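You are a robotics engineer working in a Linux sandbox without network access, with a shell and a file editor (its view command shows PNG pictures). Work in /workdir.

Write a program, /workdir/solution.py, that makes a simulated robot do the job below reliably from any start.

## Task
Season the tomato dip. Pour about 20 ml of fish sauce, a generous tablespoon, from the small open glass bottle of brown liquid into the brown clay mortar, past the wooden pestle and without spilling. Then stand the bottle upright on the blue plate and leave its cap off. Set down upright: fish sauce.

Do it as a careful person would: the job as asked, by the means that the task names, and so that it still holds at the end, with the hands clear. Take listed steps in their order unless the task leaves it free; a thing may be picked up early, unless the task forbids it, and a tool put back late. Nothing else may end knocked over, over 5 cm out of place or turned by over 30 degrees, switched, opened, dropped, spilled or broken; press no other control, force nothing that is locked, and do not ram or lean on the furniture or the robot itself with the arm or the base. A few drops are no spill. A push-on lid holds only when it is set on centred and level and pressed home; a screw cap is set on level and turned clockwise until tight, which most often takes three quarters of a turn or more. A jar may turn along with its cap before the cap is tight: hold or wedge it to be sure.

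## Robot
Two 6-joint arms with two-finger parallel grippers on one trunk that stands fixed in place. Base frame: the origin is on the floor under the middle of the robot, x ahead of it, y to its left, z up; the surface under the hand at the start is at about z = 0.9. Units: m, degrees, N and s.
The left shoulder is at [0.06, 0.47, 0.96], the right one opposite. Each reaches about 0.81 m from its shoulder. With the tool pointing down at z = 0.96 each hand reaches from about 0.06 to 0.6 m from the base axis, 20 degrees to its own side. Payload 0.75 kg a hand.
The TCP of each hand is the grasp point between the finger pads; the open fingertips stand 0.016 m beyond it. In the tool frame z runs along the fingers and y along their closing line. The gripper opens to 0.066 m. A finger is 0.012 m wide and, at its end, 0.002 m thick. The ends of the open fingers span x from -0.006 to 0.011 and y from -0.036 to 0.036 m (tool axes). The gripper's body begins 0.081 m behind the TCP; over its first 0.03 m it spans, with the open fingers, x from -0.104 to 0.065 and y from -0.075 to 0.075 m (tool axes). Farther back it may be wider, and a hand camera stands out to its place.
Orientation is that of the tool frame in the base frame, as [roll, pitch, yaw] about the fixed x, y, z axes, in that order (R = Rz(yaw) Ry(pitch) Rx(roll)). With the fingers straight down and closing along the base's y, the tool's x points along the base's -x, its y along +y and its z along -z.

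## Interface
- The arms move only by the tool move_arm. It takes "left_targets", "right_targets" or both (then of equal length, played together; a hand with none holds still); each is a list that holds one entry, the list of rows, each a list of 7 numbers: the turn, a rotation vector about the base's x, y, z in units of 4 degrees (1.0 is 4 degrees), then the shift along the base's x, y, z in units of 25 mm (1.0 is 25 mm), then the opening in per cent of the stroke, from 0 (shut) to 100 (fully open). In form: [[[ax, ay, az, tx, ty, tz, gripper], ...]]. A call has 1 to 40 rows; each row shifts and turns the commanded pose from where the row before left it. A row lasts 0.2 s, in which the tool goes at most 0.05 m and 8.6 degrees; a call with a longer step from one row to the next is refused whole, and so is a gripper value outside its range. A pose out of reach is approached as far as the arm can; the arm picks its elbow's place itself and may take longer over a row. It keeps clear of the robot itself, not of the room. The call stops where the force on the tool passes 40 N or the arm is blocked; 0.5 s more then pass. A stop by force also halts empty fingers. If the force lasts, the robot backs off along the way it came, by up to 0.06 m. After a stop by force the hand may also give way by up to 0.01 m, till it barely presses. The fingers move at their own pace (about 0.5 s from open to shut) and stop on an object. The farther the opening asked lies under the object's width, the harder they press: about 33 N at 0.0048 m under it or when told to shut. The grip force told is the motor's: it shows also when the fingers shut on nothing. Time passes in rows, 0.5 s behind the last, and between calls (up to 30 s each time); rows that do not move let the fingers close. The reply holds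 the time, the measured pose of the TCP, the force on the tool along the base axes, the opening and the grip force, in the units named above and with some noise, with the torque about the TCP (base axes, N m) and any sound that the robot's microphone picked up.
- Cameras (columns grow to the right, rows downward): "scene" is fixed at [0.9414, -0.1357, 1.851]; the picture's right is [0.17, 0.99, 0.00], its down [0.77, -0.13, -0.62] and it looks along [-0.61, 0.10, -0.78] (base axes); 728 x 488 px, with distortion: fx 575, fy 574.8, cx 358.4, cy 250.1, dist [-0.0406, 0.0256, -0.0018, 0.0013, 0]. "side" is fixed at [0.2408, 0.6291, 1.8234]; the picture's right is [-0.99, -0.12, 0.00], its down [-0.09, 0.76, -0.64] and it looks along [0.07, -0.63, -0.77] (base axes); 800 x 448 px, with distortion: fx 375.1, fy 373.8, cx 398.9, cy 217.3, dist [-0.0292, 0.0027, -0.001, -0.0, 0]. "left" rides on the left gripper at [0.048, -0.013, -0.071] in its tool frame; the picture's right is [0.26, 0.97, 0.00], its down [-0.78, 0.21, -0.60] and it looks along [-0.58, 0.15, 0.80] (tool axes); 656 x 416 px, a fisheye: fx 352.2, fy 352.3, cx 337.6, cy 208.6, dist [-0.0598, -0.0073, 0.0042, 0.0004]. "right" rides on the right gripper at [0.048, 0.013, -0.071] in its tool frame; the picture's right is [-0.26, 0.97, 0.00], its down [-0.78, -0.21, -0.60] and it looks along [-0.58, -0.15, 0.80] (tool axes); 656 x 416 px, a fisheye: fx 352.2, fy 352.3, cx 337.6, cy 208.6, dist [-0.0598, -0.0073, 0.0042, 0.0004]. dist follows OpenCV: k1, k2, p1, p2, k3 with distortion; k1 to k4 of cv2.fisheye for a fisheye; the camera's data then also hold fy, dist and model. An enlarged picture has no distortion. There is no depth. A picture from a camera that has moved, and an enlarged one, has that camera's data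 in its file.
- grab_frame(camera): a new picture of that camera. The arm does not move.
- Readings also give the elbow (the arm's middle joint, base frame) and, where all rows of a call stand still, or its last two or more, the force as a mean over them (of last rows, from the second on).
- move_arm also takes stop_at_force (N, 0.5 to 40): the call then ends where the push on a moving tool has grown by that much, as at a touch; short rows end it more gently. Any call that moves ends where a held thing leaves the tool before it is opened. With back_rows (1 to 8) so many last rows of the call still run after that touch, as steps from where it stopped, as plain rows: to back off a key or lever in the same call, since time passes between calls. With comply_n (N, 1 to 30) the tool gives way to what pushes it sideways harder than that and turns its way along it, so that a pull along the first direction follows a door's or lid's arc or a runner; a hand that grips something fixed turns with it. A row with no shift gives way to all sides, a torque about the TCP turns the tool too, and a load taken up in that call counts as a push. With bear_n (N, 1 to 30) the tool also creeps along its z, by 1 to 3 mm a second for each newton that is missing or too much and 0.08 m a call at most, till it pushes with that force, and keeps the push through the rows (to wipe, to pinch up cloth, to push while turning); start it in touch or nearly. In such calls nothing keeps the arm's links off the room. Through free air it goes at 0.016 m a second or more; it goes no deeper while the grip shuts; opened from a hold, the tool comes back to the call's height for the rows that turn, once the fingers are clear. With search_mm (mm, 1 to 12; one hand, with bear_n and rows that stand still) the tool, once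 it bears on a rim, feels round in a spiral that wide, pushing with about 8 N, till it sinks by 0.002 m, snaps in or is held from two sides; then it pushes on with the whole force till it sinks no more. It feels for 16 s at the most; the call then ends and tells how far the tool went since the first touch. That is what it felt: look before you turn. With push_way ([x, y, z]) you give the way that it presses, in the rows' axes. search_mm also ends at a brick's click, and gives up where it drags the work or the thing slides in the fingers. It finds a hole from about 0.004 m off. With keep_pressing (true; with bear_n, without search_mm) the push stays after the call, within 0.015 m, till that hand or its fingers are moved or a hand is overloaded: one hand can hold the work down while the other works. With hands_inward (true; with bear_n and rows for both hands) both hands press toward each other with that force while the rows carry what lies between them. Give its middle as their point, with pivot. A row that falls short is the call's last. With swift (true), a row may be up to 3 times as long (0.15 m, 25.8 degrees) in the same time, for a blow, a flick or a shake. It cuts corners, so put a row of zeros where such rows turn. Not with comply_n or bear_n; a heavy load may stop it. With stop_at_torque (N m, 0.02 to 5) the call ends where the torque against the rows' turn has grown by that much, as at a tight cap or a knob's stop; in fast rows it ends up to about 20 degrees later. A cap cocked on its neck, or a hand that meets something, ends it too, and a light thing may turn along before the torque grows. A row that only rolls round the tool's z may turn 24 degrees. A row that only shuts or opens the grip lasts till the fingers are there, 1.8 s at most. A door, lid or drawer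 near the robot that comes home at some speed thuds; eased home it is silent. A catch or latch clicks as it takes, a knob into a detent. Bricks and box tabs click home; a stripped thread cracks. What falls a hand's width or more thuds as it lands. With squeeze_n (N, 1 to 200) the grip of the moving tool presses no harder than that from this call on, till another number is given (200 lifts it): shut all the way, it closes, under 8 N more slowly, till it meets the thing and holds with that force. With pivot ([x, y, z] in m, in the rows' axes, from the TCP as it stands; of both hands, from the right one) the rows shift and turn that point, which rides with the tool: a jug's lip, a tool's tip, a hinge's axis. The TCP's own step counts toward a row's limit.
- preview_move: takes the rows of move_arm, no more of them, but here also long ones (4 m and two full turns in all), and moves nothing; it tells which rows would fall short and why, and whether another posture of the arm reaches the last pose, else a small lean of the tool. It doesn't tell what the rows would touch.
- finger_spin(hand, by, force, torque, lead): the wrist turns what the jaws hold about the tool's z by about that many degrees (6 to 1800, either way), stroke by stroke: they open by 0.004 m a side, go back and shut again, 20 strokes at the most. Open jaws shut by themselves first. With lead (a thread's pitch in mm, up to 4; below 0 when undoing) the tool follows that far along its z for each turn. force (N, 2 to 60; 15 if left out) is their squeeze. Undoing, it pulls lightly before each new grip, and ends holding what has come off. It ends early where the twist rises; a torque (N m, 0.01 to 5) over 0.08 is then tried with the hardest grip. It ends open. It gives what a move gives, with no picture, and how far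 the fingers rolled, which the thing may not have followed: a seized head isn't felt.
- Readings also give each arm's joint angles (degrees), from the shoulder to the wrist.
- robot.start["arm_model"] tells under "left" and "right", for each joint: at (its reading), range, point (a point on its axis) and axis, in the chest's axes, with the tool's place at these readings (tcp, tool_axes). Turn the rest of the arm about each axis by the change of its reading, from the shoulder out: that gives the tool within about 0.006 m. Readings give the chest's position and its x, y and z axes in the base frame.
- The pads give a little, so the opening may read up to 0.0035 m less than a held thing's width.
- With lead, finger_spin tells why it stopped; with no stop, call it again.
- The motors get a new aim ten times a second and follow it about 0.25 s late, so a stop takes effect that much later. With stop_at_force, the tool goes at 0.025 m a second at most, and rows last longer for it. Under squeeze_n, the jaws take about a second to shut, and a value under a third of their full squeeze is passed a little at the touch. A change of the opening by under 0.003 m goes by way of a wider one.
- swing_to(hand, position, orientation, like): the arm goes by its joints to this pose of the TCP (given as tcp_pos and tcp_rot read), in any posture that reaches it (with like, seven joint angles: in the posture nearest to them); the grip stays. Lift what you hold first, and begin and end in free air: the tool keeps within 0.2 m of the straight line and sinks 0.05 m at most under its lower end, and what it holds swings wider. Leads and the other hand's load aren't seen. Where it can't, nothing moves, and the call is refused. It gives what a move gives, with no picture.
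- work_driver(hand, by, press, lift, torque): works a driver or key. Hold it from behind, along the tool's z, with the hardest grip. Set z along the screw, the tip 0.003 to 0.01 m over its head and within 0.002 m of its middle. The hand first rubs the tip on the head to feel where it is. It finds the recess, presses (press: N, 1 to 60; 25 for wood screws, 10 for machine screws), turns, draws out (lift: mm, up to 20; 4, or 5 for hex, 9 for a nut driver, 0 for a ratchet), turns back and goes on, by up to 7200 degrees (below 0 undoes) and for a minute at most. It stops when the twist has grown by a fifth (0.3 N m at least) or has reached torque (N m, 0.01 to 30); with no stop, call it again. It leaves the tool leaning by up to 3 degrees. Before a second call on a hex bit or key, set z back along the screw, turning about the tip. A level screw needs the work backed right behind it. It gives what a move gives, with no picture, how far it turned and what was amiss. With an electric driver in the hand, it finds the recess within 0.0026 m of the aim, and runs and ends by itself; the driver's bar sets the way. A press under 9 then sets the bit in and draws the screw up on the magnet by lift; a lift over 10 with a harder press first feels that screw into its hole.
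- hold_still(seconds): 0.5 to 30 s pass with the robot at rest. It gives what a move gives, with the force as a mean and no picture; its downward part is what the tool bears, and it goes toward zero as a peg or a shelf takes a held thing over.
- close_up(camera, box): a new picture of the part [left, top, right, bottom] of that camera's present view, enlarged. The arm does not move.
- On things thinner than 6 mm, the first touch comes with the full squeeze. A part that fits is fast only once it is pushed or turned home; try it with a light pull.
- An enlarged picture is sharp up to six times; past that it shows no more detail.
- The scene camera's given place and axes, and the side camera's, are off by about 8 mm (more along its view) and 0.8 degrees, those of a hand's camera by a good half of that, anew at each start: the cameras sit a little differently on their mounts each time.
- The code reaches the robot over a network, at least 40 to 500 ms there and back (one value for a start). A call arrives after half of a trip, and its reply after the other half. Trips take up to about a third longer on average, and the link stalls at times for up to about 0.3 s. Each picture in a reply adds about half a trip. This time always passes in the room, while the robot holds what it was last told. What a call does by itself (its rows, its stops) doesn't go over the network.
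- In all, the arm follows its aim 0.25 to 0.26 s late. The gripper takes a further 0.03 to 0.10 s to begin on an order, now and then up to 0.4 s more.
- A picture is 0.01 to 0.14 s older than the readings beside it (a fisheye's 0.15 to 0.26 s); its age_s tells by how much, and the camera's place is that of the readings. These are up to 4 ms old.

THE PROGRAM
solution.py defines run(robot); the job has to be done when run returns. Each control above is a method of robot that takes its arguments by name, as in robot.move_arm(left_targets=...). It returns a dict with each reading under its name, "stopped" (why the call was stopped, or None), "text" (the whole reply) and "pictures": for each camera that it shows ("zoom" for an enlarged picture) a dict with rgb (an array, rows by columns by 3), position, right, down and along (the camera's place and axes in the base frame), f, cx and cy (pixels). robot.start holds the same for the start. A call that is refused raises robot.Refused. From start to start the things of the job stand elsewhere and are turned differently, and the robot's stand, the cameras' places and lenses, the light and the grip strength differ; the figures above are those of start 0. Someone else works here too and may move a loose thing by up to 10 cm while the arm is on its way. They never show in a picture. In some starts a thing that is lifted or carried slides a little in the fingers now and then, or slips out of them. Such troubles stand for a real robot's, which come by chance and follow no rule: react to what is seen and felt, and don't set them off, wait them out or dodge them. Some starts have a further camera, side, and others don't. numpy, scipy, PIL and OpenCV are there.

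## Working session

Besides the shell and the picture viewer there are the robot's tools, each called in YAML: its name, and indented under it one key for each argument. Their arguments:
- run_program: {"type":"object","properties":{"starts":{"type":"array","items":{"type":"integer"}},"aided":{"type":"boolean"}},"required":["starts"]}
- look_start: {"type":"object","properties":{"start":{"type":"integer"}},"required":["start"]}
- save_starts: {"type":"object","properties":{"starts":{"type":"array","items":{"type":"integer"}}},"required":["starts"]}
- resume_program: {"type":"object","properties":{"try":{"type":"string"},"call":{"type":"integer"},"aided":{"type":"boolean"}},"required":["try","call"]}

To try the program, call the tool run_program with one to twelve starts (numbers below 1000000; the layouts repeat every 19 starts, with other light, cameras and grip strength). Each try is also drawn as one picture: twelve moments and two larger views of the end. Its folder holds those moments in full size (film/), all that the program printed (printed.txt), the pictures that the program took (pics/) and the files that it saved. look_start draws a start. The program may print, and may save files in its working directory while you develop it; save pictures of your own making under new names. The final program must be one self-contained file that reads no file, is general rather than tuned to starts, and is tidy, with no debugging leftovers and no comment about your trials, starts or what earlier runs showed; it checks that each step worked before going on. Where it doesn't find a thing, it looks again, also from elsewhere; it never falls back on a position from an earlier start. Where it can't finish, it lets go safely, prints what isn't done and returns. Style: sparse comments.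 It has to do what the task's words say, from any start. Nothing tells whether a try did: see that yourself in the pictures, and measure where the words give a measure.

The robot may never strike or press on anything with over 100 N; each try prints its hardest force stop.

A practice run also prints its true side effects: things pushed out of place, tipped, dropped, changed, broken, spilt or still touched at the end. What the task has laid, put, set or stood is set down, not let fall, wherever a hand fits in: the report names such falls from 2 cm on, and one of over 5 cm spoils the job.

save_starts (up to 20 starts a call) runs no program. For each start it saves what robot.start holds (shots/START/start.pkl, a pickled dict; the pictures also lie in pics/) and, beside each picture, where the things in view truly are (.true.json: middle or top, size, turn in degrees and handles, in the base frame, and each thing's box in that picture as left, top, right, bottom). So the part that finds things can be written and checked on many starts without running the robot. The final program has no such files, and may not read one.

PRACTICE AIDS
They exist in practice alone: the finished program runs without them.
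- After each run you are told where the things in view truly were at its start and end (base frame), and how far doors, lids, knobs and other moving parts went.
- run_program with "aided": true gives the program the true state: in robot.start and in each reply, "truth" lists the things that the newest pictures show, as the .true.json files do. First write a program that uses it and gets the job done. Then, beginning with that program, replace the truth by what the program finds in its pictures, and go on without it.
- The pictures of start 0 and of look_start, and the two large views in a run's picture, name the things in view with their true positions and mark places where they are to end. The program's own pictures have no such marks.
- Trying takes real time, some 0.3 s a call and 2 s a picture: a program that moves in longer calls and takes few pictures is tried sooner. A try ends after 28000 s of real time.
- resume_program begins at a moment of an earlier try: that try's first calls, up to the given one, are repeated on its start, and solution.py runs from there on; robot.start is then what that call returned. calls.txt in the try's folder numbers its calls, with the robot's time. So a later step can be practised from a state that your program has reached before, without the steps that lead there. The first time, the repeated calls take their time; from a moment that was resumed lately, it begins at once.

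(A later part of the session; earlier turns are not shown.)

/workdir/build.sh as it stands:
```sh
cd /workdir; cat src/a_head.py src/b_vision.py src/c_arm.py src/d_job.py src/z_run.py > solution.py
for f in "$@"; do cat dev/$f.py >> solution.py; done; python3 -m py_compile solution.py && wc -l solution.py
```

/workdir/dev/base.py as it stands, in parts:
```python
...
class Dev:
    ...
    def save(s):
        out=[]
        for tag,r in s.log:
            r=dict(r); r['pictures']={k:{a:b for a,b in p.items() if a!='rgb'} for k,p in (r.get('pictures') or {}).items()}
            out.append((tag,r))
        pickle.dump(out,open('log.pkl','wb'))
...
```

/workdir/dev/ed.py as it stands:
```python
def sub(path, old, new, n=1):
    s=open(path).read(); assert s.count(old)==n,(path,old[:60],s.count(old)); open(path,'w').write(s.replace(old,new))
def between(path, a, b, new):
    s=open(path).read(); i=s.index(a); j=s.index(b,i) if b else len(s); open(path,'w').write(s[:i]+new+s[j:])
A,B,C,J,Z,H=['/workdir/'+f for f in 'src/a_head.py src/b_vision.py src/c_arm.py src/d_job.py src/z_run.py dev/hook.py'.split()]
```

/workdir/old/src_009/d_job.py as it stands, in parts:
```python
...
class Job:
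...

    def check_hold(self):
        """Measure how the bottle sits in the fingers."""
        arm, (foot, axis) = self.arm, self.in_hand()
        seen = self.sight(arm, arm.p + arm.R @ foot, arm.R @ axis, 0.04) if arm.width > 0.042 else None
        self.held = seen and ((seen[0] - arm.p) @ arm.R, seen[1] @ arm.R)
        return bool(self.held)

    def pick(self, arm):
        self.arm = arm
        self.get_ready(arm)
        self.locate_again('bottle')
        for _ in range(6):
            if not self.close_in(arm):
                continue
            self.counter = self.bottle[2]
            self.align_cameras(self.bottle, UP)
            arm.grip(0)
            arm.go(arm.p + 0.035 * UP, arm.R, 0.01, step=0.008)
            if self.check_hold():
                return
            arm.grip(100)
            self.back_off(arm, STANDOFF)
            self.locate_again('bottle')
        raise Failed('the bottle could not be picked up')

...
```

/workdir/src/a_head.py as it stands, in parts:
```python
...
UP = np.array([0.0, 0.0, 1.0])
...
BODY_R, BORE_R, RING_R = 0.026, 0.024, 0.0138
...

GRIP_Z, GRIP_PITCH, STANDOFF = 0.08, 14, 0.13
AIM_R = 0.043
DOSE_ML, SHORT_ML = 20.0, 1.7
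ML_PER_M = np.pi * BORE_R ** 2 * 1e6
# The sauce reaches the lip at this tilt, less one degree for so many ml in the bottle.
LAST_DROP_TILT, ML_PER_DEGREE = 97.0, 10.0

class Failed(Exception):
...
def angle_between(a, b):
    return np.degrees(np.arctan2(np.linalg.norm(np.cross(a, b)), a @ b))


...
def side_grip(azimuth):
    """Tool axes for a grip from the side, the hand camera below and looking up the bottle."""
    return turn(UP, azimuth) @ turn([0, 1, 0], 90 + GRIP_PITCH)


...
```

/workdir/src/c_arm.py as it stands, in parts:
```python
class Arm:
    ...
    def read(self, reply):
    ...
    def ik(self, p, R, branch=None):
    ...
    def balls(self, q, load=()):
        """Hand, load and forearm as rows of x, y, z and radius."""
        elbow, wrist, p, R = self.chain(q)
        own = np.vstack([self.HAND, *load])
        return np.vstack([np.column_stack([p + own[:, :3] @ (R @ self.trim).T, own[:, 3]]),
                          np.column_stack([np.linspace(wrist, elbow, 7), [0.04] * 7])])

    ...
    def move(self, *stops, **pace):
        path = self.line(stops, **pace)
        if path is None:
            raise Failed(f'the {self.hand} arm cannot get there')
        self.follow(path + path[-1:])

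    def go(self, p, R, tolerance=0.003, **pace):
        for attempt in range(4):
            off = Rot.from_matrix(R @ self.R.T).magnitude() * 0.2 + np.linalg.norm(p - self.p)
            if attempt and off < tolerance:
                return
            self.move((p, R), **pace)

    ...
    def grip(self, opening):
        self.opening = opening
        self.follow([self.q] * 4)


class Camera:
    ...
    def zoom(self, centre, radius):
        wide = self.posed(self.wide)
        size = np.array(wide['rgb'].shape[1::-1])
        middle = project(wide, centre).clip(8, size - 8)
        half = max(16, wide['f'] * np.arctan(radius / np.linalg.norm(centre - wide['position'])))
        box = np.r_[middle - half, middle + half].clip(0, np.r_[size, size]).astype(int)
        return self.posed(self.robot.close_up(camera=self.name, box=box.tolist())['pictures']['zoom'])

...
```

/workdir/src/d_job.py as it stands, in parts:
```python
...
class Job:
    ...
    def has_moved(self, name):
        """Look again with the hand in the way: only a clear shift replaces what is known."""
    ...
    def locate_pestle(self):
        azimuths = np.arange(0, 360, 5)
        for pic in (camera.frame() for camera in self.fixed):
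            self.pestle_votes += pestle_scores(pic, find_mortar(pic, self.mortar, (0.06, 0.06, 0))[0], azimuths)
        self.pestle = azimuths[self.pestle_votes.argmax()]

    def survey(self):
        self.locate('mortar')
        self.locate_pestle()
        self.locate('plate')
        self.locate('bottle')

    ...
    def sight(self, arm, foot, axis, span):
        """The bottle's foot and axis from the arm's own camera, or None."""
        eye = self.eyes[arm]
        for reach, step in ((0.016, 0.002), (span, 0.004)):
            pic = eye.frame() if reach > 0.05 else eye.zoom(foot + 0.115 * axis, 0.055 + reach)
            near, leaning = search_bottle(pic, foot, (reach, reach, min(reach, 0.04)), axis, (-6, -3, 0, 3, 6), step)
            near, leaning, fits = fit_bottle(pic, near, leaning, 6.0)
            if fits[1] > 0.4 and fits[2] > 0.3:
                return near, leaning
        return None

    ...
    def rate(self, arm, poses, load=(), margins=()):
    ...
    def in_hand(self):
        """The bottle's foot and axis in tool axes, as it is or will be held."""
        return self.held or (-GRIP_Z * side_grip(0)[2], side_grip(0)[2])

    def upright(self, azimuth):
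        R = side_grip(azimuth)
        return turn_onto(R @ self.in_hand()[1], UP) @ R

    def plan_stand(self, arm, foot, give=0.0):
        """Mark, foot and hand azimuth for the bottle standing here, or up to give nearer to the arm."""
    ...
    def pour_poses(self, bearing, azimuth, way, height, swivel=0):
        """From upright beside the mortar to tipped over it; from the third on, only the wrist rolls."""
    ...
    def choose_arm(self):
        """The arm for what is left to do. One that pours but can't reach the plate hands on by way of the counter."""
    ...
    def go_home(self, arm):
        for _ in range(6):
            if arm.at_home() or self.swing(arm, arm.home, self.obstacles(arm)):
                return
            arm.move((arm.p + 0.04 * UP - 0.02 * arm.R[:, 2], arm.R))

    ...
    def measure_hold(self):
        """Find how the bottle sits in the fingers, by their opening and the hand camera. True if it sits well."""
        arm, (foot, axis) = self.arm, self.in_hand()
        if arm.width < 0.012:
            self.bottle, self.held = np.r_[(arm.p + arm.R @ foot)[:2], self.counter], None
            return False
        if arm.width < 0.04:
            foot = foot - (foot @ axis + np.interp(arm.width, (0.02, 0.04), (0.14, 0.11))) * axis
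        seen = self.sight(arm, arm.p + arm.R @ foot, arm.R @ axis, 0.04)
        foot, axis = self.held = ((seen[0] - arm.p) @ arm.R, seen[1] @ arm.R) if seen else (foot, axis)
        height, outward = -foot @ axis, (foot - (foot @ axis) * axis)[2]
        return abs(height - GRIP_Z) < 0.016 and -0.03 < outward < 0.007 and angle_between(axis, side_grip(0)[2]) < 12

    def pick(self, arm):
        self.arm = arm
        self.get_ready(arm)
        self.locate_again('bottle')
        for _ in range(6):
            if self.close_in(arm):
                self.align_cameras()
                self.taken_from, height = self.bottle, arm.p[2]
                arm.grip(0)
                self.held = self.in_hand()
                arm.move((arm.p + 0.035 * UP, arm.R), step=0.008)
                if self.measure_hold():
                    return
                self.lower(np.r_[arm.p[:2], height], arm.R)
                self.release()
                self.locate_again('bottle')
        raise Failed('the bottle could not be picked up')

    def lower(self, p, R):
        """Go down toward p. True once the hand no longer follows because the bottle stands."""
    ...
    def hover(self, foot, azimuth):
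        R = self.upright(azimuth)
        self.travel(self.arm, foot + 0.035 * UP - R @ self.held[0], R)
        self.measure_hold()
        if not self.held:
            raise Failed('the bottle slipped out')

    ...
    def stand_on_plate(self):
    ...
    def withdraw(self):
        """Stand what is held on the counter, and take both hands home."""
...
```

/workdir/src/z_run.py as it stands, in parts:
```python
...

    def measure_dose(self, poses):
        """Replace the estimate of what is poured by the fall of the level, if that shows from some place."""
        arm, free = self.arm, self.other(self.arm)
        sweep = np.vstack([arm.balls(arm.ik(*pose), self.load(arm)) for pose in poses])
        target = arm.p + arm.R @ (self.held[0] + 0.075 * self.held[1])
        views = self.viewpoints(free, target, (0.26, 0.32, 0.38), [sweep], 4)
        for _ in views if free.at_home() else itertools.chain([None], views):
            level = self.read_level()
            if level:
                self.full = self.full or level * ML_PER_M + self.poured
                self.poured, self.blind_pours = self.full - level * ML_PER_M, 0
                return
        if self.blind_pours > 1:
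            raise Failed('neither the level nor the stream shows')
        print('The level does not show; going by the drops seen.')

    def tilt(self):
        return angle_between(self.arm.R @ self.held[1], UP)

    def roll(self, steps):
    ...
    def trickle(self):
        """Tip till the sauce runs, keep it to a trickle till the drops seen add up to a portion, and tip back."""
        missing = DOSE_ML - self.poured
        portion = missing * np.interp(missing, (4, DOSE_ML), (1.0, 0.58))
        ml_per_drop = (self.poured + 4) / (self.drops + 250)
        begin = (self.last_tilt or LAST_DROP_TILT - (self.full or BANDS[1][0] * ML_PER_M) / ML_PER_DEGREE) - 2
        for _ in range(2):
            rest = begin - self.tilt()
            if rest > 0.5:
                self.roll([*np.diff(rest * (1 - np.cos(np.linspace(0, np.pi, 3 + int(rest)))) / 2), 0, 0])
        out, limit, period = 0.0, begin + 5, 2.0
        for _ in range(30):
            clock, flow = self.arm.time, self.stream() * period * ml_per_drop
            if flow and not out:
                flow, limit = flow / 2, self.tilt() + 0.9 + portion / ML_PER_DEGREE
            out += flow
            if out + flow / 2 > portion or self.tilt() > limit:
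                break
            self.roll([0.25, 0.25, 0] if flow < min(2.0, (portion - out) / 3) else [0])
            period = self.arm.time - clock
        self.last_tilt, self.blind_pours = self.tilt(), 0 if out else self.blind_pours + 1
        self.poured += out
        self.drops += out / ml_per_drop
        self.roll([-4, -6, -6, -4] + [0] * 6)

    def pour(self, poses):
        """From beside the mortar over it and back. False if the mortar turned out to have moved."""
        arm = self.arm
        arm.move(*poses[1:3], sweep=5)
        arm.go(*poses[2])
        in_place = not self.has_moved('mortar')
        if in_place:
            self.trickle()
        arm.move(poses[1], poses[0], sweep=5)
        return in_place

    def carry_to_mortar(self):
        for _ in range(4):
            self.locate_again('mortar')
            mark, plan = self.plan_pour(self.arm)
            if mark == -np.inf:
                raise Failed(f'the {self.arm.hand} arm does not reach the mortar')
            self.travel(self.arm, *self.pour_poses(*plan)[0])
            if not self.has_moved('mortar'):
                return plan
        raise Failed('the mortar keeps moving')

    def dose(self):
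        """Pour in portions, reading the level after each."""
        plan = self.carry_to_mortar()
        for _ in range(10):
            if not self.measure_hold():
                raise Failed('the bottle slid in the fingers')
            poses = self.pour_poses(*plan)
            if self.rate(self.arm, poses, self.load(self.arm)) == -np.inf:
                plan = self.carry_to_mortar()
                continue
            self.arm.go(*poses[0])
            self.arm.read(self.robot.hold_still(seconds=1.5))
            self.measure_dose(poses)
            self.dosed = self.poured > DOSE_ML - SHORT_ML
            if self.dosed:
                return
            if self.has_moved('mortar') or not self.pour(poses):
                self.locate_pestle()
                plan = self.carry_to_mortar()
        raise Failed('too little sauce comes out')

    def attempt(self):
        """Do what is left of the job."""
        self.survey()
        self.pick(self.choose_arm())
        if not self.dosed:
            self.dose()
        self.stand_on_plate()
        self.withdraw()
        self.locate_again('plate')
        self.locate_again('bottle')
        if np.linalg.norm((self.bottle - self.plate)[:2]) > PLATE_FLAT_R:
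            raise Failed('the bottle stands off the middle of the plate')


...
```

```bash
cd /workdir; cat > dev/pours.py <<'EOF'
import sys,glob,re,numpy as np
def load(pats):
    P=[]
    for pat in pats:
      for d in sorted(glob.glob(f'/workdir/runs/{pat}_*'),key=lambda d:int(d.split('start')[-1])):
        obs=[];poured=0;arm='';k=0;done=None
        for l in open(d+'/trace.txt'):
            m=re.match(r'\[ *(\d+) +([\d.]+)\] (\w+) .*?-> (.*)',l)
            if not m: continue
            t,name,w=float(m[2]),m[3],m[4].split()
            if name=='choose_arm': arm=w[0][0]
            if name=='stream': obs.append((t,float(w[0]),float(w[2])))
            if name=='trickle': done=(np.array(obs),t);obs=[]
            if name=='measure_dose':
                if done: P.append(dict(run=d.split('/')[-1],arm=arm,k=k,obs=done[0],end=done[1],ml=float(w[-1])-poured)); k+=1
                poured=float(w[-1]);done=None
    return P
if __name__=='__main__':
    for p in load(sys.argv[1:]):
        o=p['obs']; i=np.argmax(o[:,1]>0) if (o[:,1]>0).any() else len(o)-1
        dt=np.diff(o[:,0],prepend=o[0,0]-2)
        print(p['run'][4:],p['arm'],p['k'],f"ml {p['ml']:5.1f} T {o[-1,0]-o[i,0]:4.1f} dt {dt[i:].mean():.1f} A {(dt*o[:,1]).sum():5.0f} |",' '.join(f'{a:.0f}@{tl-o[i,2]:.1f}' for t,a,tl in o[max(i-1,0):]), f'from {o[i,2]:.1f}')
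EOF
python3 dev/pours.py 011 013
```

```text
start57 r 0 ml   9.4 T 10.4 dt 2.6 A  1258 | 0@-0.8 237@0.0 93@0.0 29@0.0 0@0.2 117@0.3 from 85.5
start57 r 1 ml  10.7 T 10.5 dt 2.7 A  1244 | 0@-0.3 119@0.0 126@0.1 0@0.2 0@0.2 226@1.3 from 86.2
start62 r 0 ml  18.5 T  8.3 dt 1.4 A  1283 | 0@-0.8 170@0.0 204@0.0 185@0.0 137@0.0 43@0.0 0@0.1 168@1.5 from 87.8
start63 l 0 ml  18.1 T  8.2 dt 1.4 A  1171 | 0@-0.5 131@0.0 119@0.7 136@1.0 100@1.0 119@1.5 46@1.5 169@1.8 from 84.4
start63 l 1 ml   3.1 T  3.8 dt 1.3 A   278 | 0@-0.8 45@0.0 17@-0.1 0@-0.1 120@0.4 from 86.4
start65 l 0 ml  22.8 T  9.0 dt 1.5 A  1003 | 0@-0.3 27@0.0 149@1.1 96@1.1 107@1.4 31@1.5 95@2.2 160@2.9 from 86.3
start69 r 0 ml  16.3 T  8.6 dt 1.4 A  1121 | 0@-0.4 52@0.0 136@0.5 88@0.5 105@1.0 90@1.4 70@1.9 229@2.8 from 84.0
start69 r 1 ml   1.3 T  0.0 dt 1.6 A   311 | 0@-0.5 194@0.0 from 86.0
start69 r 2 ml   0.5 T  0.0 dt 1.5 A   182 | 0@-0.5 122@0.0 from 85.9
start69 r 3 ml   1.1 T  0.0 dt 1.6 A   179 | 0@-0.4 112@0.0 from 86.6
start74 r 0 ml  19.0 T 10.2 dt 1.5 A  1349 | 0@-0.7 120@0.0 80@-0.1 141@0.1 84@0.2 0@0.5 114@1.1 186@1.1 200@1.1 from 85.8
start8 l 0 ml   4.9 T 10.6 dt 2.7 A   964 | 0@-0.9 128@0.0 115@0.0 43@0.0 0@-0.1 64@0.4 from 86.2
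start8 l 1 ml  11.4 T  3.1 dt 3.0 A  1075 | 0@-0.6 79@0.0 270@0.8 from 85.9
start27 l 0 ml  23.2 T 12.8 dt 1.4 A   866 | 0@-0.5 13@0.0 0@0.1 75@0.8 72@1.2 106@1.6 104@1.6 38@1.6 27@1.9 49@1.9 139@1.9 from 84.7
```

```bash
cd /workdir; cat > /tmp/e2.py <<'EOF'
exec(open('/workdir/dev/ed.py').read())
sub(A, "GRIP_Z, GRIP_PITCH, STANDOFF = 0.08, 14, 0.13", "GRIP_Z, GRIP_PITCH, STANDOFF = 0.069, 18, 0.13")
sub(J, "        return abs(height - GRIP_Z) < 0.016 and", "        return abs(height - GRIP_Z) < 0.01 and")
sub(Z, "        return angle_between(self.arm.R @ self.held[1], UP)\n", "        return angle_between(self.arm.R @ (self.held[1] * [1, 0, 1]), UP)\n")
between(Z, "    def pour(self, poses):", "    def carry_to_mortar", '''    def pour(self, plan):
        """From beside the mortar over it and back. False if the mortar moved or can't be reached as the bottle sits."""
        arm, poses = self.arm, self.pour_poses(*plan)
        arm.move(*poses[1:3], sweep=5)
        self.check_hold()
        ready = self.can_pour(plan) and not self.has_moved('mortar')
        if ready:
            poses = self.pour_poses(*plan)
            arm.go(*poses[2])
            self.trickle()
        arm.move(poses[1], poses[0], sweep=5)
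        return ready

    def can_pour(self, plan):
        return self.rate(self.arm, self.pour_poses(*plan), self.load(self.arm)) > -np.inf

''')
between(Z, "    def dose(self):", "    def attempt", '''    def dose(self):
        """Pour in portions, reading the level after each."""
        plan = self.carry_to_mortar()
        for _ in range(12):
            self.arm.read(self.robot.hold_still(seconds=1.5))
            sits_well = self.check_hold()
            self.measure_dose(plan)
            self.dosed = self.poured > DOSE_ML - SHORT_ML
            if self.dosed:
                return
            if not sits_well:
                raise Failed('the bottle slid in the fingers')
            if not self.can_pour(plan) or self.has_moved('mortar') or not self.pour(plan):
                self.locate_pestle()
                plan = self.carry_to_mortar()
        raise Failed('too little sauce comes out')

''')
sub(Z, "    def measure_dose(self, poses):", "    def measure_dose(self, plan):")
sub(Z, """        sweep = np.vstack([arm.balls(arm.ik(*pose), self.load(arm)) for pose in poses])
""", """        postures = [arm.q] + [arm.ik(*pose) for pose in self.pour_poses(*plan)]
        sweep = np.vstack([arm.balls(q, self.load(arm)) for q in postures if q is not None])
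""")
sub(J, """        self.measure_hold()
        if not self.held:
            raise Failed('the bottle slipped out')
""", """        self.check_hold()
""")
sub(J, """    def pick(self, arm):
""", """    def check_hold(self):
        sits_well = self.measure_hold()
        if not self.held:
            raise Failed('the bottle slipped out')
        return sits_well

    def pick(self, arm):
""")
sub(Z, "    for _ in range(6):\n        try:", "    for _ in range(8):\n        try:")
EOF
python3 /tmp/e2.py; cat > dev/weigh.py <<'EOF'


from PIL import Image
def _weigh(self, tag):
    arm = self.arm
    mark, foot, az = self.plan_stand(arm, np.array([0.675, 0.55, self.counter + 0.02]))
    self.hover(foot, az)
    R = self.upright(az)
    p = foot - R @ self.held[0]
    arm.go(p + 0.018 * UP, R, 0.002, step=0.006)
    self.lower(p - 0.025 * UP, R)
    arm.move((arm.p + 0.002 * UP, arm.R))
    arm.grip(100)
    self.held = None
    self.robot.hold_still(seconds=1.5)
    for cam in self.fixed:
        Image.fromarray(cam.zoom(np.array([0.6, 0.56, 0.92]), 0.1)['rgb']).save(f'scale_{tag}_{cam.name}.png')
    seen = self.sight(arm, foot, UP, 0.04)
    if seen: arm.go(seen[0] + GRIP_Z * UP, side_grip(az), 0.003, step=0.006)
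    arm.grip(0)
    self.held = self.in_hand()
    arm.move((arm.p + 0.035 * UP, arm.R), step=0.008)
    self.check_hold()

def _attempt(self):
    global DOSE_ML
    self.survey()
    self.pick(self.choose_arm())
    _weigh(self, 0)
    for k in range(1, 5):
        plan = self.carry_to_mortar()
        self.arm.read(self.robot.hold_still(seconds=1.5))
        self.check_hold()
        self.measure_dose(plan)
        DOSE_ML = self.poured + (20, 9, 5, 12)[k - 1]
        self.pour(plan)
        self.arm.read(self.robot.hold_still(seconds=1.5))
        self.check_hold()
        self.measure_dose(plan)
        _weigh(self, k)
    self.dosed = True
    self.stand_on_plate()
    self.withdraw()
Job.attempt = _attempt
EOF
sh build.sh hook weigh
```

```text
1241 solution.py
```

run_program:
  starts: [27,63]
  aided: true

```text
start 27: the program ran to its end; ended at 555 s after 445 calls; force stops 0; side effects: none; picture: runs/014_start27/film.png
truly, at the start (base frame, m): fish sauce bottle middle [0.436, 0.123, 0.986], turned 170.0 degrees; clay mortar middle [0.47, -0.05, 0.981], turned -90.0 degrees; dinner plate middle [0.41, 0.32, 0.912], turned -90.0 degrees; kitchen scale tare button middle [0.584, 0.51, 0.919], slid to -0.0 (shut 0.0, open 0.002); tongs middle [0.686, 0.435, 0.915], turned 2.0 degrees
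truly, at the end (base frame, m): fish sauce bottle middle [0.406, 0.319, 0.993], turned -144.0 degrees; clay mortar middle [0.47, -0.05, 0.981], turned -90.0 degrees; dinner plate middle [0.41, 0.32, 0.912], turned -90.0 degrees; kitchen scale tare button middle [0.584, 0.51, 0.919], slid to -0.0 (shut 0.0, open 0.002); tongs middle [0.686, 0.435, 0.915], turned 2.0 degrees; kitchen scale middle [0.67, 0.565, 0.909], turned -90.0 degrees
truly, parts that move: kitchen scale tare button slides from 0 (shut) to 2 (open) mm: -0 at the start, -0 to -0 on the way, -0 at the end; dial turns from 0 (shut) to 355 (open) degrees: 0 at the start, 0 to 0 on the way, 0 at the end
Poured 33.8 ml; the bottle stands on the plate.
END 445 555.3 cpu 23.252850314

start 63: the program ran to its end; ended at 492 s after 407 calls; force stops 0; side effects: none; picture: runs/014_start63/film.png
truly, at the start (base frame, m): fish sauce bottle middle [0.46, 0.129, 0.986], turned 72.0 degrees; clay mortar middle [0.47, -0.05, 0.981], turned -90.0 degrees; dinner plate middle [0.41, 0.32, 0.912], turned -90.0 degrees; kitchen scale tare button middle [0.584, 0.51, 0.919], slid to -0.0 (shut 0.0, open 0.002)
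truly, at the end (base frame, m): fish sauce bottle middle [0.422, 0.316, 0.993], turned 107.0 degrees; clay mortar middle [0.47, -0.05, 0.981], turned -90.0 degrees; dinner plate middle [0.41, 0.32, 0.912], turned -90.0 degrees; kitchen scale tare button middle [0.584, 0.51, 0.919], slid to -0.0 (shut 0.0, open 0.002); tongs middle [0.686, 0.435, 0.915], turned 2.0 degrees; kitchen scale middle [0.67, 0.565, 0.909], turned -90.0 degrees
truly, parts that move: kitchen scale tare button slides from 0 (shut) to 2 (open) mm: -0 at the start, -0 to -0 on the way, -0 at the end; dial turns from 0 (shut) to 355 (open) degrees: 0 at the start, 0 to 0 on the way, 0 at the end
Poured 35.1 ml; the bottle stands on the plate.
END 407 492.0 cpu 22.233418563
```

```bash
cd /workdir; python3 dev/sm.py 014 | cut -c1-1200; python3 dev/pours.py 014; for s in 27 63; do grep "read_level" runs/014_start$s/trace.txt | cut -c1-62; done; python3 - <<'EOF'
from PIL import Image
import glob
W=Image.new('RGB',(220*5,220*3));r=0
for s,c in ((27,'scene'),(63,'scene'),(63,'side')):
    for k in range(5):
        f=glob.glob(f'/workdir/runs/014_start{s}/scale_{k}_{c}.png')
        if f: W.paste(Image.open(f[0]).resize((220,220)),(220*k,220*r))
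    r+=1
W.save('/workdir/pics/a.png')
EOF
```

```text
014_start27: left hold#25(93/-1/1)! lowT25 hold#50(71/-1/2) hold#55(75/-7/0) lowT24 hold#79(67/3/1) hold#85(68/1/1) =0.0 ~[9@85.4: 41 58 77 166 169 @86.9] est11.4 =5.4 hold#149(68/-1/1) lowT24 hold#173(68/2/1) =5.6 [5@86.4: 125 147 243 @87.2] est12.0 =15.6 lowT28 hold#244(66/2/1) hold#251(70/2/1) =16.1 hold#256(72/3/2) [7@87.9: 92 ~94 77 0 0 107 @89.0] est22.4 =25.5 hold#309(77/2/3) lowT23 hold#331(65/1/1) hold#340(71/0/1) =25.7 [5@88.1: 27 59 96 119 153 70 0 0 78 @89.6] est37.2 hold#393(76/6/5) =33.8 hold#399(78/2/3) lowT24 hold#424(67/1/1) hold#428(74/1/2) lowT23  «Poured 33.8 ml; the bottle stands on the plate.» «END 445 555.3 cpu 23.252850314»
014_start63: left hold#32(69/-1/0) lowT19 hold#63(68/2/2) =0.0 UNSEEN#78 [9@85.8: 89 247 219 @86.2] est10.9 =8.7 lowT19 hold#152(66/1/1) =9.0 UNSEEN#166 [4@85.9: 62 205 134 @86.3] est16.4 =15.7 lowT19 hold#225(72/3/1) =16.3 [4@85.4: 11 55 112 0 179 @86.6] est23.6 =24.6 lowT19 UNSEEN#302 hold#302(69/0/0) hold#311(66/0/1) =24.6 UNSEEN#317 [7@87.6: 67 193 179 122 @88.3] est34.6 =35.1 lowT20 hold#388(67/4/1) lowT21  «Poured 35.1 ml; the bottle stands on the plate.» «END 407 492.0 cpu 22.233418563»
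start27 l 0 ml   5.4 T  5.9 dt 1.5 A   743 | 0@-0.1 41@0.0 58@0.7 77@0.9 166@1.5 169@1.5 from 85.4
start27 l 1 ml  10.0 T  2.8 dt 1.5 A   752 | 0@-0.7 125@0.0 147@0.9 243@0.8 from 86.4
start27 l 2 ml   9.4 T  7.4 dt 1.5 A   577 | 0@-0.8 92@0.0 94@0.4 77@0.5 0@0.5 0@0.5 107@1.1 from 87.9
start27 l 3 ml   8.1 T 11.3 dt 1.4 A   833 | 0@-0.3 27@0.0 59@0.4 96@1.0 119@1.0 153@0.9 70@0.8 0@0.8 0@1.1 78@1.5 from 88.1
start63 l 0 ml   8.7 T  2.6 dt 1.4 A   753 | 0@-0.7 89@0.0 247@0.4 219@0.4 from 85.8
start63 l 1 ml   6.7 T  2.7 dt 1.4 A   569 | 0@-0.6 62@0.0 205@0.6 134@0.5 from 85.9
start63 l 2 ml   8.3 T  5.7 dt 1.4 A   534 | 0@-0.7 11@0.0 55@0.7 112@0.7 0@0.6 179@1.2 from 85.4
start63 l 3 ml  10.5 T  3.8 dt 1.3 A   739 | 0@-0.8 67@0.0 193@0.6 179@0.7 122@0.7 from 87.6
[ 88 111.5] read_level () -> 0.0706 [0.3611 0.4722 1.    ] TRU
[142 159.1] read_level () -> 0.0676 [0.3333 0.4444 1.    ] TRU
[184 224.5] read_level () -> 0.0675 [0.3889 0.4167 1.    ] TRU
[219 263.1] read_level () -> 0.0620 [0.3889 0.3889 1.    ] TRU
[254 321.4] read_level () -> 0.0617 [0.4722 0.4167 1.    ] TRU
[302 365.0] read_level () -> 0.0565 [0.3611 0.4444 1.    ] TRU
[343 430.1] read_level () -> 0.0564 [0.4444 0.3889 0.9643] TRU
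[395 476.9] read_level () -> 0.0519 [0.5556 0.5    1.    ] TRU
[ 75  89.5] read_level () -> 0.0693 [0.2222 0.3889 0.9286] TRU
[123 131.4] read_level () -> 0.0645 [0.25   0.4167 0.9286] TRU
[163 189.4] read_level () -> 0.0643 [0.2222 0.4444 0.9286] TRU
[196 224.8] read_level () -> 0.0606 [0.25   0.3889 0.9286] TRU
[235 281.8] read_level () -> 0.0603 [0.25   0.3889 0.9286] TRU
[272 318.8] read_level () -> 0.0557 [0.2778 0.3889 0.9286] TRU
[314 378.2] read_level () -> 0.0557 [0.2222 0.4167 0.9286] TRU
[356 416.2] read_level () -> 0.0499 [0.25   0.3889 0.9286] TRU
```

View /workdir/pics/a.png

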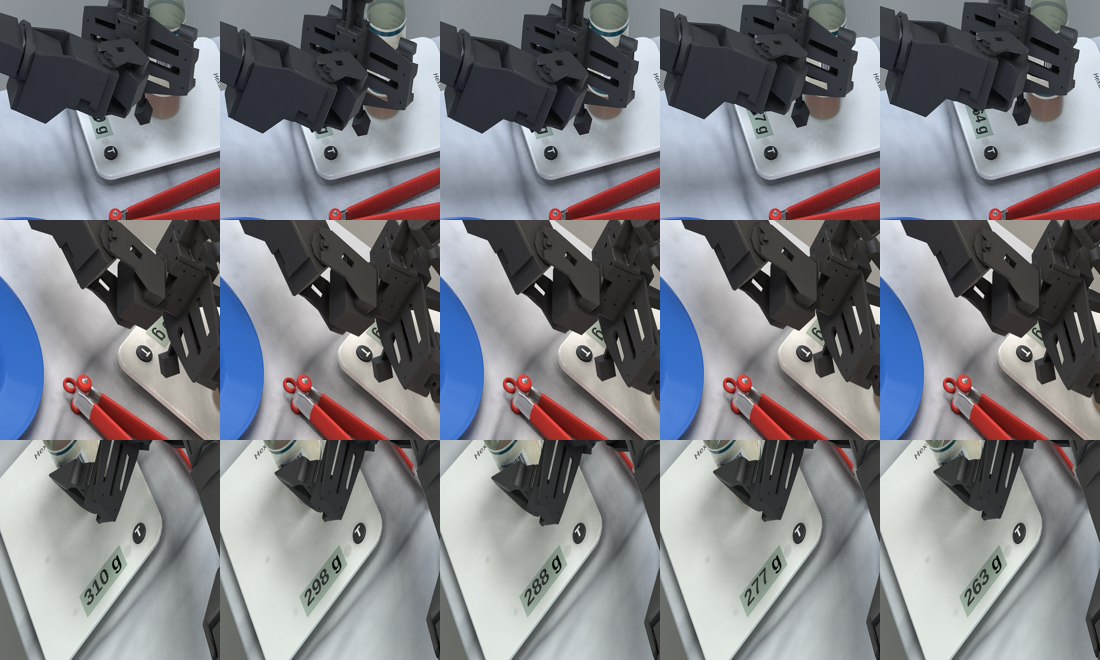

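```bash
cd /workdir; grep -n "sight" runs/014_start63/trace.txt | cut -c1-130 | sed -n 4,40p; cat dev/rl.py
```

```text
17:[ 26  25.0] sight  -> ([0.4669 0.1446 0.897 ] [0.0088 0.0143 0.9999]) [0.3611 0.4722 0.4643] tcp [0.4689 0.1479 0.9661] TRUE [0
21:[ 32  29.4] sight  -> ([0.4663 0.1511 0.9237] [ 0.0154 -0.0232  0.9996]) [0.4167 0.4444 0.4286] tcp [0.4681 0.1484 0.9925] TRUE
23:[ 38  42.2] sight  -> ([0.6758 0.5506 0.9487] [-0.0017  0.0059  1.    ]) [0.3333 0.5556 0.6071] tcp [0.6767 0.5518 1.0179] TRUE
26:[ 56  62.7] sight  -> ([0.6738 0.5498 0.9101] [0.0137 0.0237 0.9996]) [0.2222 0.6944 0.6071] tcp [0.6774 0.5519 0.9817] TRUE [0
27:[ 63  71.8] sight  -> ([0.6714 0.5526 0.9364] [0.0202 0.0223 0.9995]) [0.4722 0.4444 0.6071] tcp [0.6711 0.5521 1.0039] TRUE [0
35:[ 72  86.0] sight  -> ([0.4654 0.1911 1.0544] [-0.003  0.003  1.   ]) [0.5    0.6667 0.5357] tcp [0.463  0.1925 1.1218] TRUE [0
41:[ 78  95.4] sight  -> None [0.6944 0.1944 0.5357] tcp [0.449  0.0843 1.1164] TRUE [0.446, 0.056, 1.133] tilt 65 z [1.068, 1.198
82:[121 131.4] sight  -> ([0.463  0.1965 1.0489] [ 0.     -0.0147  0.9999]) [0.5278 0.6389 0.5   ] tcp [0.4606 0.1965 1.1163] TRUE
88:[130 146.4] sight  -> ([0.6734 0.5525 0.9498] [ 0.008  -0.0089  0.9999]) [0.3889 0.4722 0.6071] tcp [0.6722 0.5499 1.0172] TRUE
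91:[148 166.9] sight  -> ([0.6738 0.5507 0.9095] [0.0149 0.0216 0.9997]) [0.25   0.7778 0.6071] tcp [0.6738 0.5468 0.9792] TRUE [0
92:[152 172.7] sight  -> ([0.6711 0.5512 0.929 ] [0.0386 0.0223 0.999 ]) [0.5278 0.4444 0.6071] tcp [0.6731 0.5519 0.9955] TRUE [0
100:[160 185.9] sight  -> ([0.4665 0.1938 1.0528] [-0.0009  0.0135  0.9999]) [0.5833 0.6111 0.5357] tcp [0.4658 0.1954 1.1192] TRU
106:[166 195.5] sight  -> None [0.7222 0.1944 0.4643] tcp [0.4516 0.0829 1.1166] TRUE [0.446, 0.054, 1.134] tilt 66 z [1.069, 1.19
132:[194 224.8] sight  -> ([0.4661 0.1994 1.0501] [ 0.0017 -0.0206  0.9998]) [0.5833 0.6667 0.5357] tcp [0.4655 0.1985 1.1165] TRU
138:[200 236.7] sight  -> ([0.6748 0.5496 0.952 ] [ 0.0018 -0.0068  1.    ]) [0.4167 0.4167 0.6071] tcp [0.6744 0.5484 1.0184] TRU
141:[218 257.4] sight  -> ([0.6732 0.5499 0.9096] [0.0142 0.0205 0.9997]) [0.2778 0.6667 0.6071] tcp [0.6744 0.5512 0.9785] TRUE [
142:[225 266.4] sight  -> ([0.6733 0.5476 0.932 ] [0.0397 0.0122 0.9991]) [0.2778 0.5833 0.6071] tcp [0.6736 0.546  1.0044] TRUE [
150:[232 278.7] sight  -> ([0.4628 0.187  1.0486] [0.0029 0.0035 1.    ]) [0.3889 0.7222 0.5357] tcp [0.4597 0.1888 1.1209] TRUE [
156:[237 287.9] sight  -> ([0.454  0.1446 1.086 ] [-0.0122 -0.908   0.4187]) [0.3611 0.4167 0.5714] tcp [0.4496 0.0794 1.1171] TRU
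188:[270 318.8] sight  -> ([0.4641 0.1906 1.0473] [-0.0011 -0.009   1.    ]) [0.3889 0.6944 0.5357] tcp [0.4606 0.1914 1.1195] TRU
194:[279 333.4] sight  -> ([0.675  0.552  0.9506] [-0.0008 -0.0004  1.    ]) [0.3333 0.5    0.6071] tcp [0.6723 0.5493 1.0229] TRU
197:[297 354.3] sight  -> ([0.6746 0.5511 0.9092] [0.0146 0.0186 0.9997]) [0.1944 0.5    0.6071] tcp [0.6728 0.5472 0.984 ] TRUE [
198:[302 360.2] sight  -> None [0.5833 0.3333 0.6071] tcp [0.6746 0.5531 0.998 ] TRUE [0.68, 0.538, 1.026] tilt 1 z [0.939, 1.113]
206:[311 374.8] sight  -> ([0.4683 0.1904 1.0529] [ 0.0164 -0.0071  0.9998]) [0.6944 0.5556 0.5   ] tcp [0.4689 0.19   1.1187] TRU
212:[317 384.2] sight  -> None [0.6667 0.1944 0.5357] tcp [0.4527 0.0857 1.1185] TRUE [0.447, 0.057, 1.137] tilt 64 z [1.071, 1.20
250:[354 416.2] sight  -> ([0.4667 0.1963 1.0633] [-0.0123  0.0177  0.9998]) [0.5833 0.6111 0.5   ] tcp [0.4657 0.1979 1.129 ] TRU
256:[363 431.3] sight  -> ([0.673  0.5528 0.9498] [ 0.0114 -0.0058  0.9999]) [0.4444 0.4167 0.6071] tcp [0.6737 0.552  1.0156] TRU
259:[381 452.3] sight  -> ([0.6745 0.5479 0.9095] [0.0154 0.0226 0.9996]) [0.25   0.7222 0.5714] tcp [0.6767 0.5466 0.9795] TRUE [
260:[388 461.4] sight  -> ([0.6739 0.5472 0.9341] [0.0293 0.0174 0.9994]) [0.5278 0.4167 0.6071] tcp [0.6732 0.5454 1.0014] TRUE [
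264:[392 468.9] sight  -> ([0.4181 0.3348 0.9408] [ 0.0064 -0.0037  1.    ]) [0.5556 0.5    0.5714] tcp [0.4151 0.3325 1.0079] TRU
import pickle,glob,json,sys,os
from PIL import Image
for f in 'a_head b_vision'.split(): exec(open(f'/workdir/src/{f}.py').read())
np.set_printoptions(precision=4,suppress=True,linewidth=180)
def pics(run):
    d=glob.glob(f'/workdir/runs/*{run}')[0]
    log,P=pickle.load(open(d+'/log.pkl','rb'))
    fs=[f for f in sorted(glob.glob(d+'/pics/*.png'),key=lambda f:int(os.path.basename(f).split('_')[0])) if not os.path.basename(f).startswith('000')]
    assert len(fs)==len(P),(len(fs),len(P))
    calls={n:(name,kw,r) for n,name,kw,r in log}
    for (n,p),f in zip(sorted(P.items()),fs):
        p['file']=f; p['camera']=calls[n][1]['camera']; p['call']=calls[n][0]; p.pop('teal',None)
    return P
def get(P,n):
    p=dict(P[n]); p['rgb']=np.array(Image.open(p['file']).convert('RGB')); return p
def overlay(p,fit=None):
    im=p['rgb'].copy(); fit=fit or p.get('fit')
    if fit:
        X,*_=teal_edges(fit[0],fit[1],p['position'])
        for u in project(p,fit[0]+X): cv2.circle(im,tuple(int(round(x)) for x in u),1,(255,0,0),-1)
    return im
def sheet(ims,cols,scale=1,out='/workdir/pics/a.png'):
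    h,w=max(i.shape[0] for i in ims),max(i.shape[1] for i in ims)
    M=np.zeros((h*-(-len(ims)//cols),w*cols,3),np.uint8)
    for k,i in enumerate(ims): M[k//cols*h:k//cols*h+i.shape[0],k%cols*w:k%cols*w+i.shape[1]]=i
    Image.fromarray(cv2.resize(M,None,fx=scale,fy=scale,interpolation=cv2.INTER_AREA)).save(out)
if __name__=='__main__':
    ims=[]
    for a in sys.argv[3:]:
        run,ns=a.split(':'); P=pics(run)
        for n in ns.split(','):
            im=overlay(get(P,int(n))); cv2.putText(im,f'{run}:{n}',(4,16),0,.55,(255,0,255),2); ims.append(im)
    sheet(ims,int(sys.argv[1]),float(sys.argv[2]))
```

```bash
cd /workdir; python3 dev/rl.py 3 .7 014_start63:31,77,237,301,71,78
```

```text
Traceback (most recent call last):
  File "/workdir/dev/rl.py", line 32, in <module>
    im=overlay(get(P,int(n))); cv2.putText(im,f'{run}:{n}',(4,16),0,.55,(255,0,255),2); ims.append(im)
               ~~~^^^^^^^^^^
  File "/workdir/dev/rl.py", line 15, in get
    p=dict(P[n]); p['rgb']=np.array(Image.open(p['file']).convert('RGB')); return p
           ~^^^
KeyError: 71
```

View /workdir/pics/a.png

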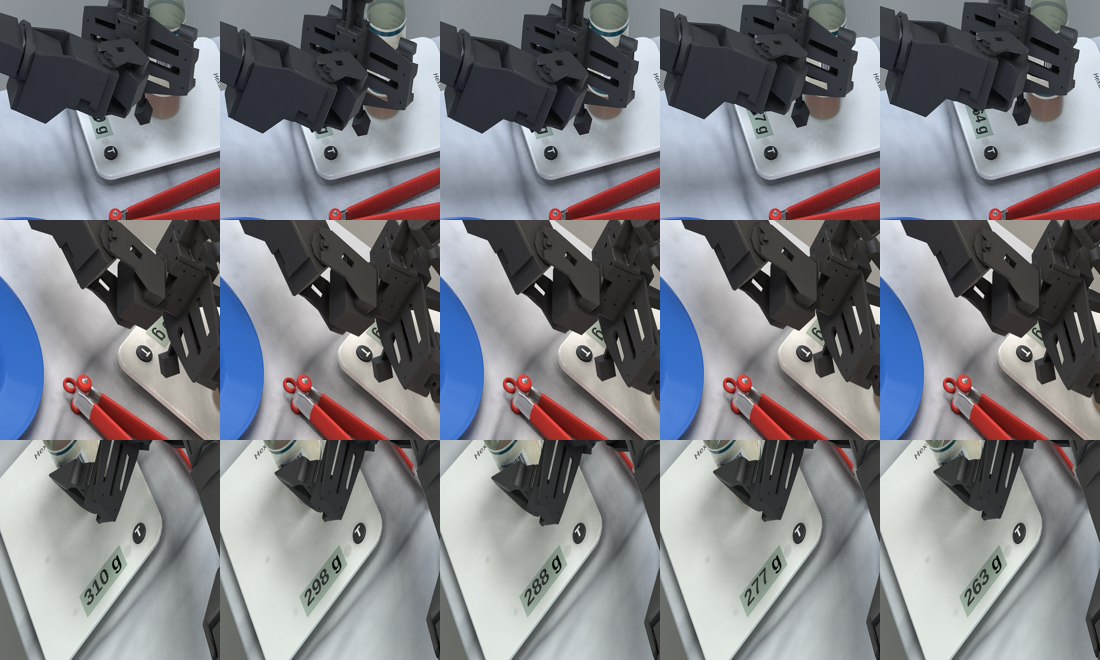

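```bash
cd /workdir; python3 dev/rl.py 3 .7 014_start63:32,77,237,301,72,78
```

```text
(no output)
```

View /workdir/pics/a.png

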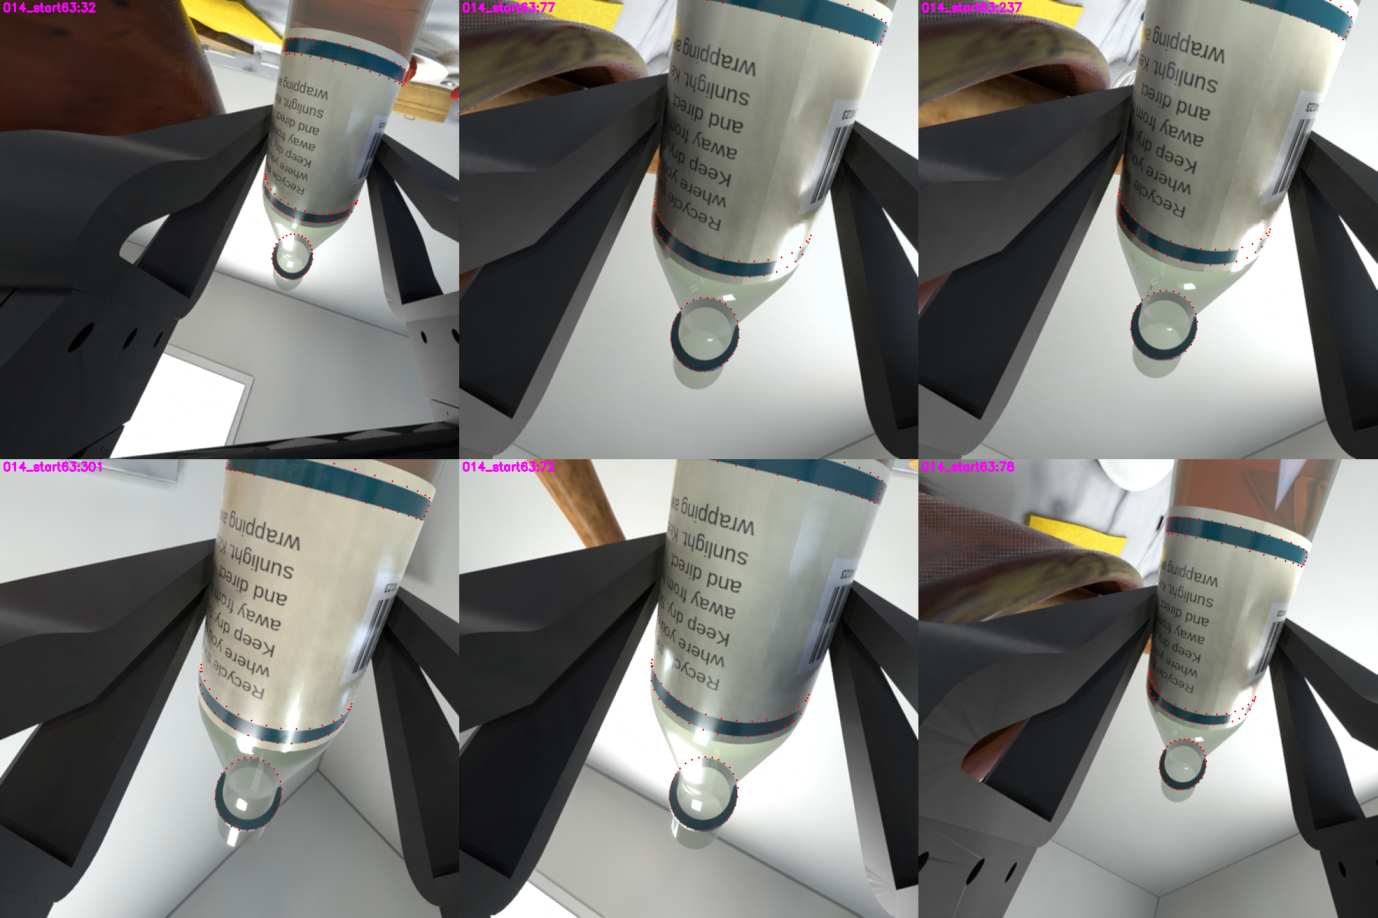

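```bash
cd /workdir; cat > /tmp/e3.py <<'EOF'
exec(open('/workdir/dev/ed.py').read())
sub(J, "eye.zoom(foot + 0.115 * axis, 0.055 + reach)", "eye.zoom(foot + 0.095 * axis, 0.062 + reach)")
sub(J, "if fits[1] > 0.4 and fits[2] > 0.3:", "if fits[0] + fits[1] > 0.4 and fits[2] > 0.3:")
sub(A, "DOSE_ML, SHORT_ML = 20.0, 1.7\nML_PER_M = np.pi * BORE_R ** 2 * 1e6\n", "DOSE_ML, SHORT_ML = 20.0, 1.8\nML_PER_M = 2000.0\n")
sub(A, "LAST_DROP_TILT, ML_PER_DEGREE = 97.0, 10.0", "LAST_DROP_TILT, ML_PER_DEGREE = 96.0, 12.0")
sub(Z, "(self.poured + 4) / (self.drops + 250)", "(self.poured + 15) / (self.drops + 950)")
sub(Z, "self.tilt() + 0.9 + portion / ML_PER_DEGREE", "self.tilt() + 0.5 + portion / ML_PER_DEGREE")
sub(Z, "np.interp(missing, (4, DOSE_ML), (1.0, 0.58))", "np.interp(missing, (4, DOSE_ML), (1.0, 0.62))")
EOF
python3 /tmp/e3.py; sh build.sh hook
```

```text
1197 solution.py
```

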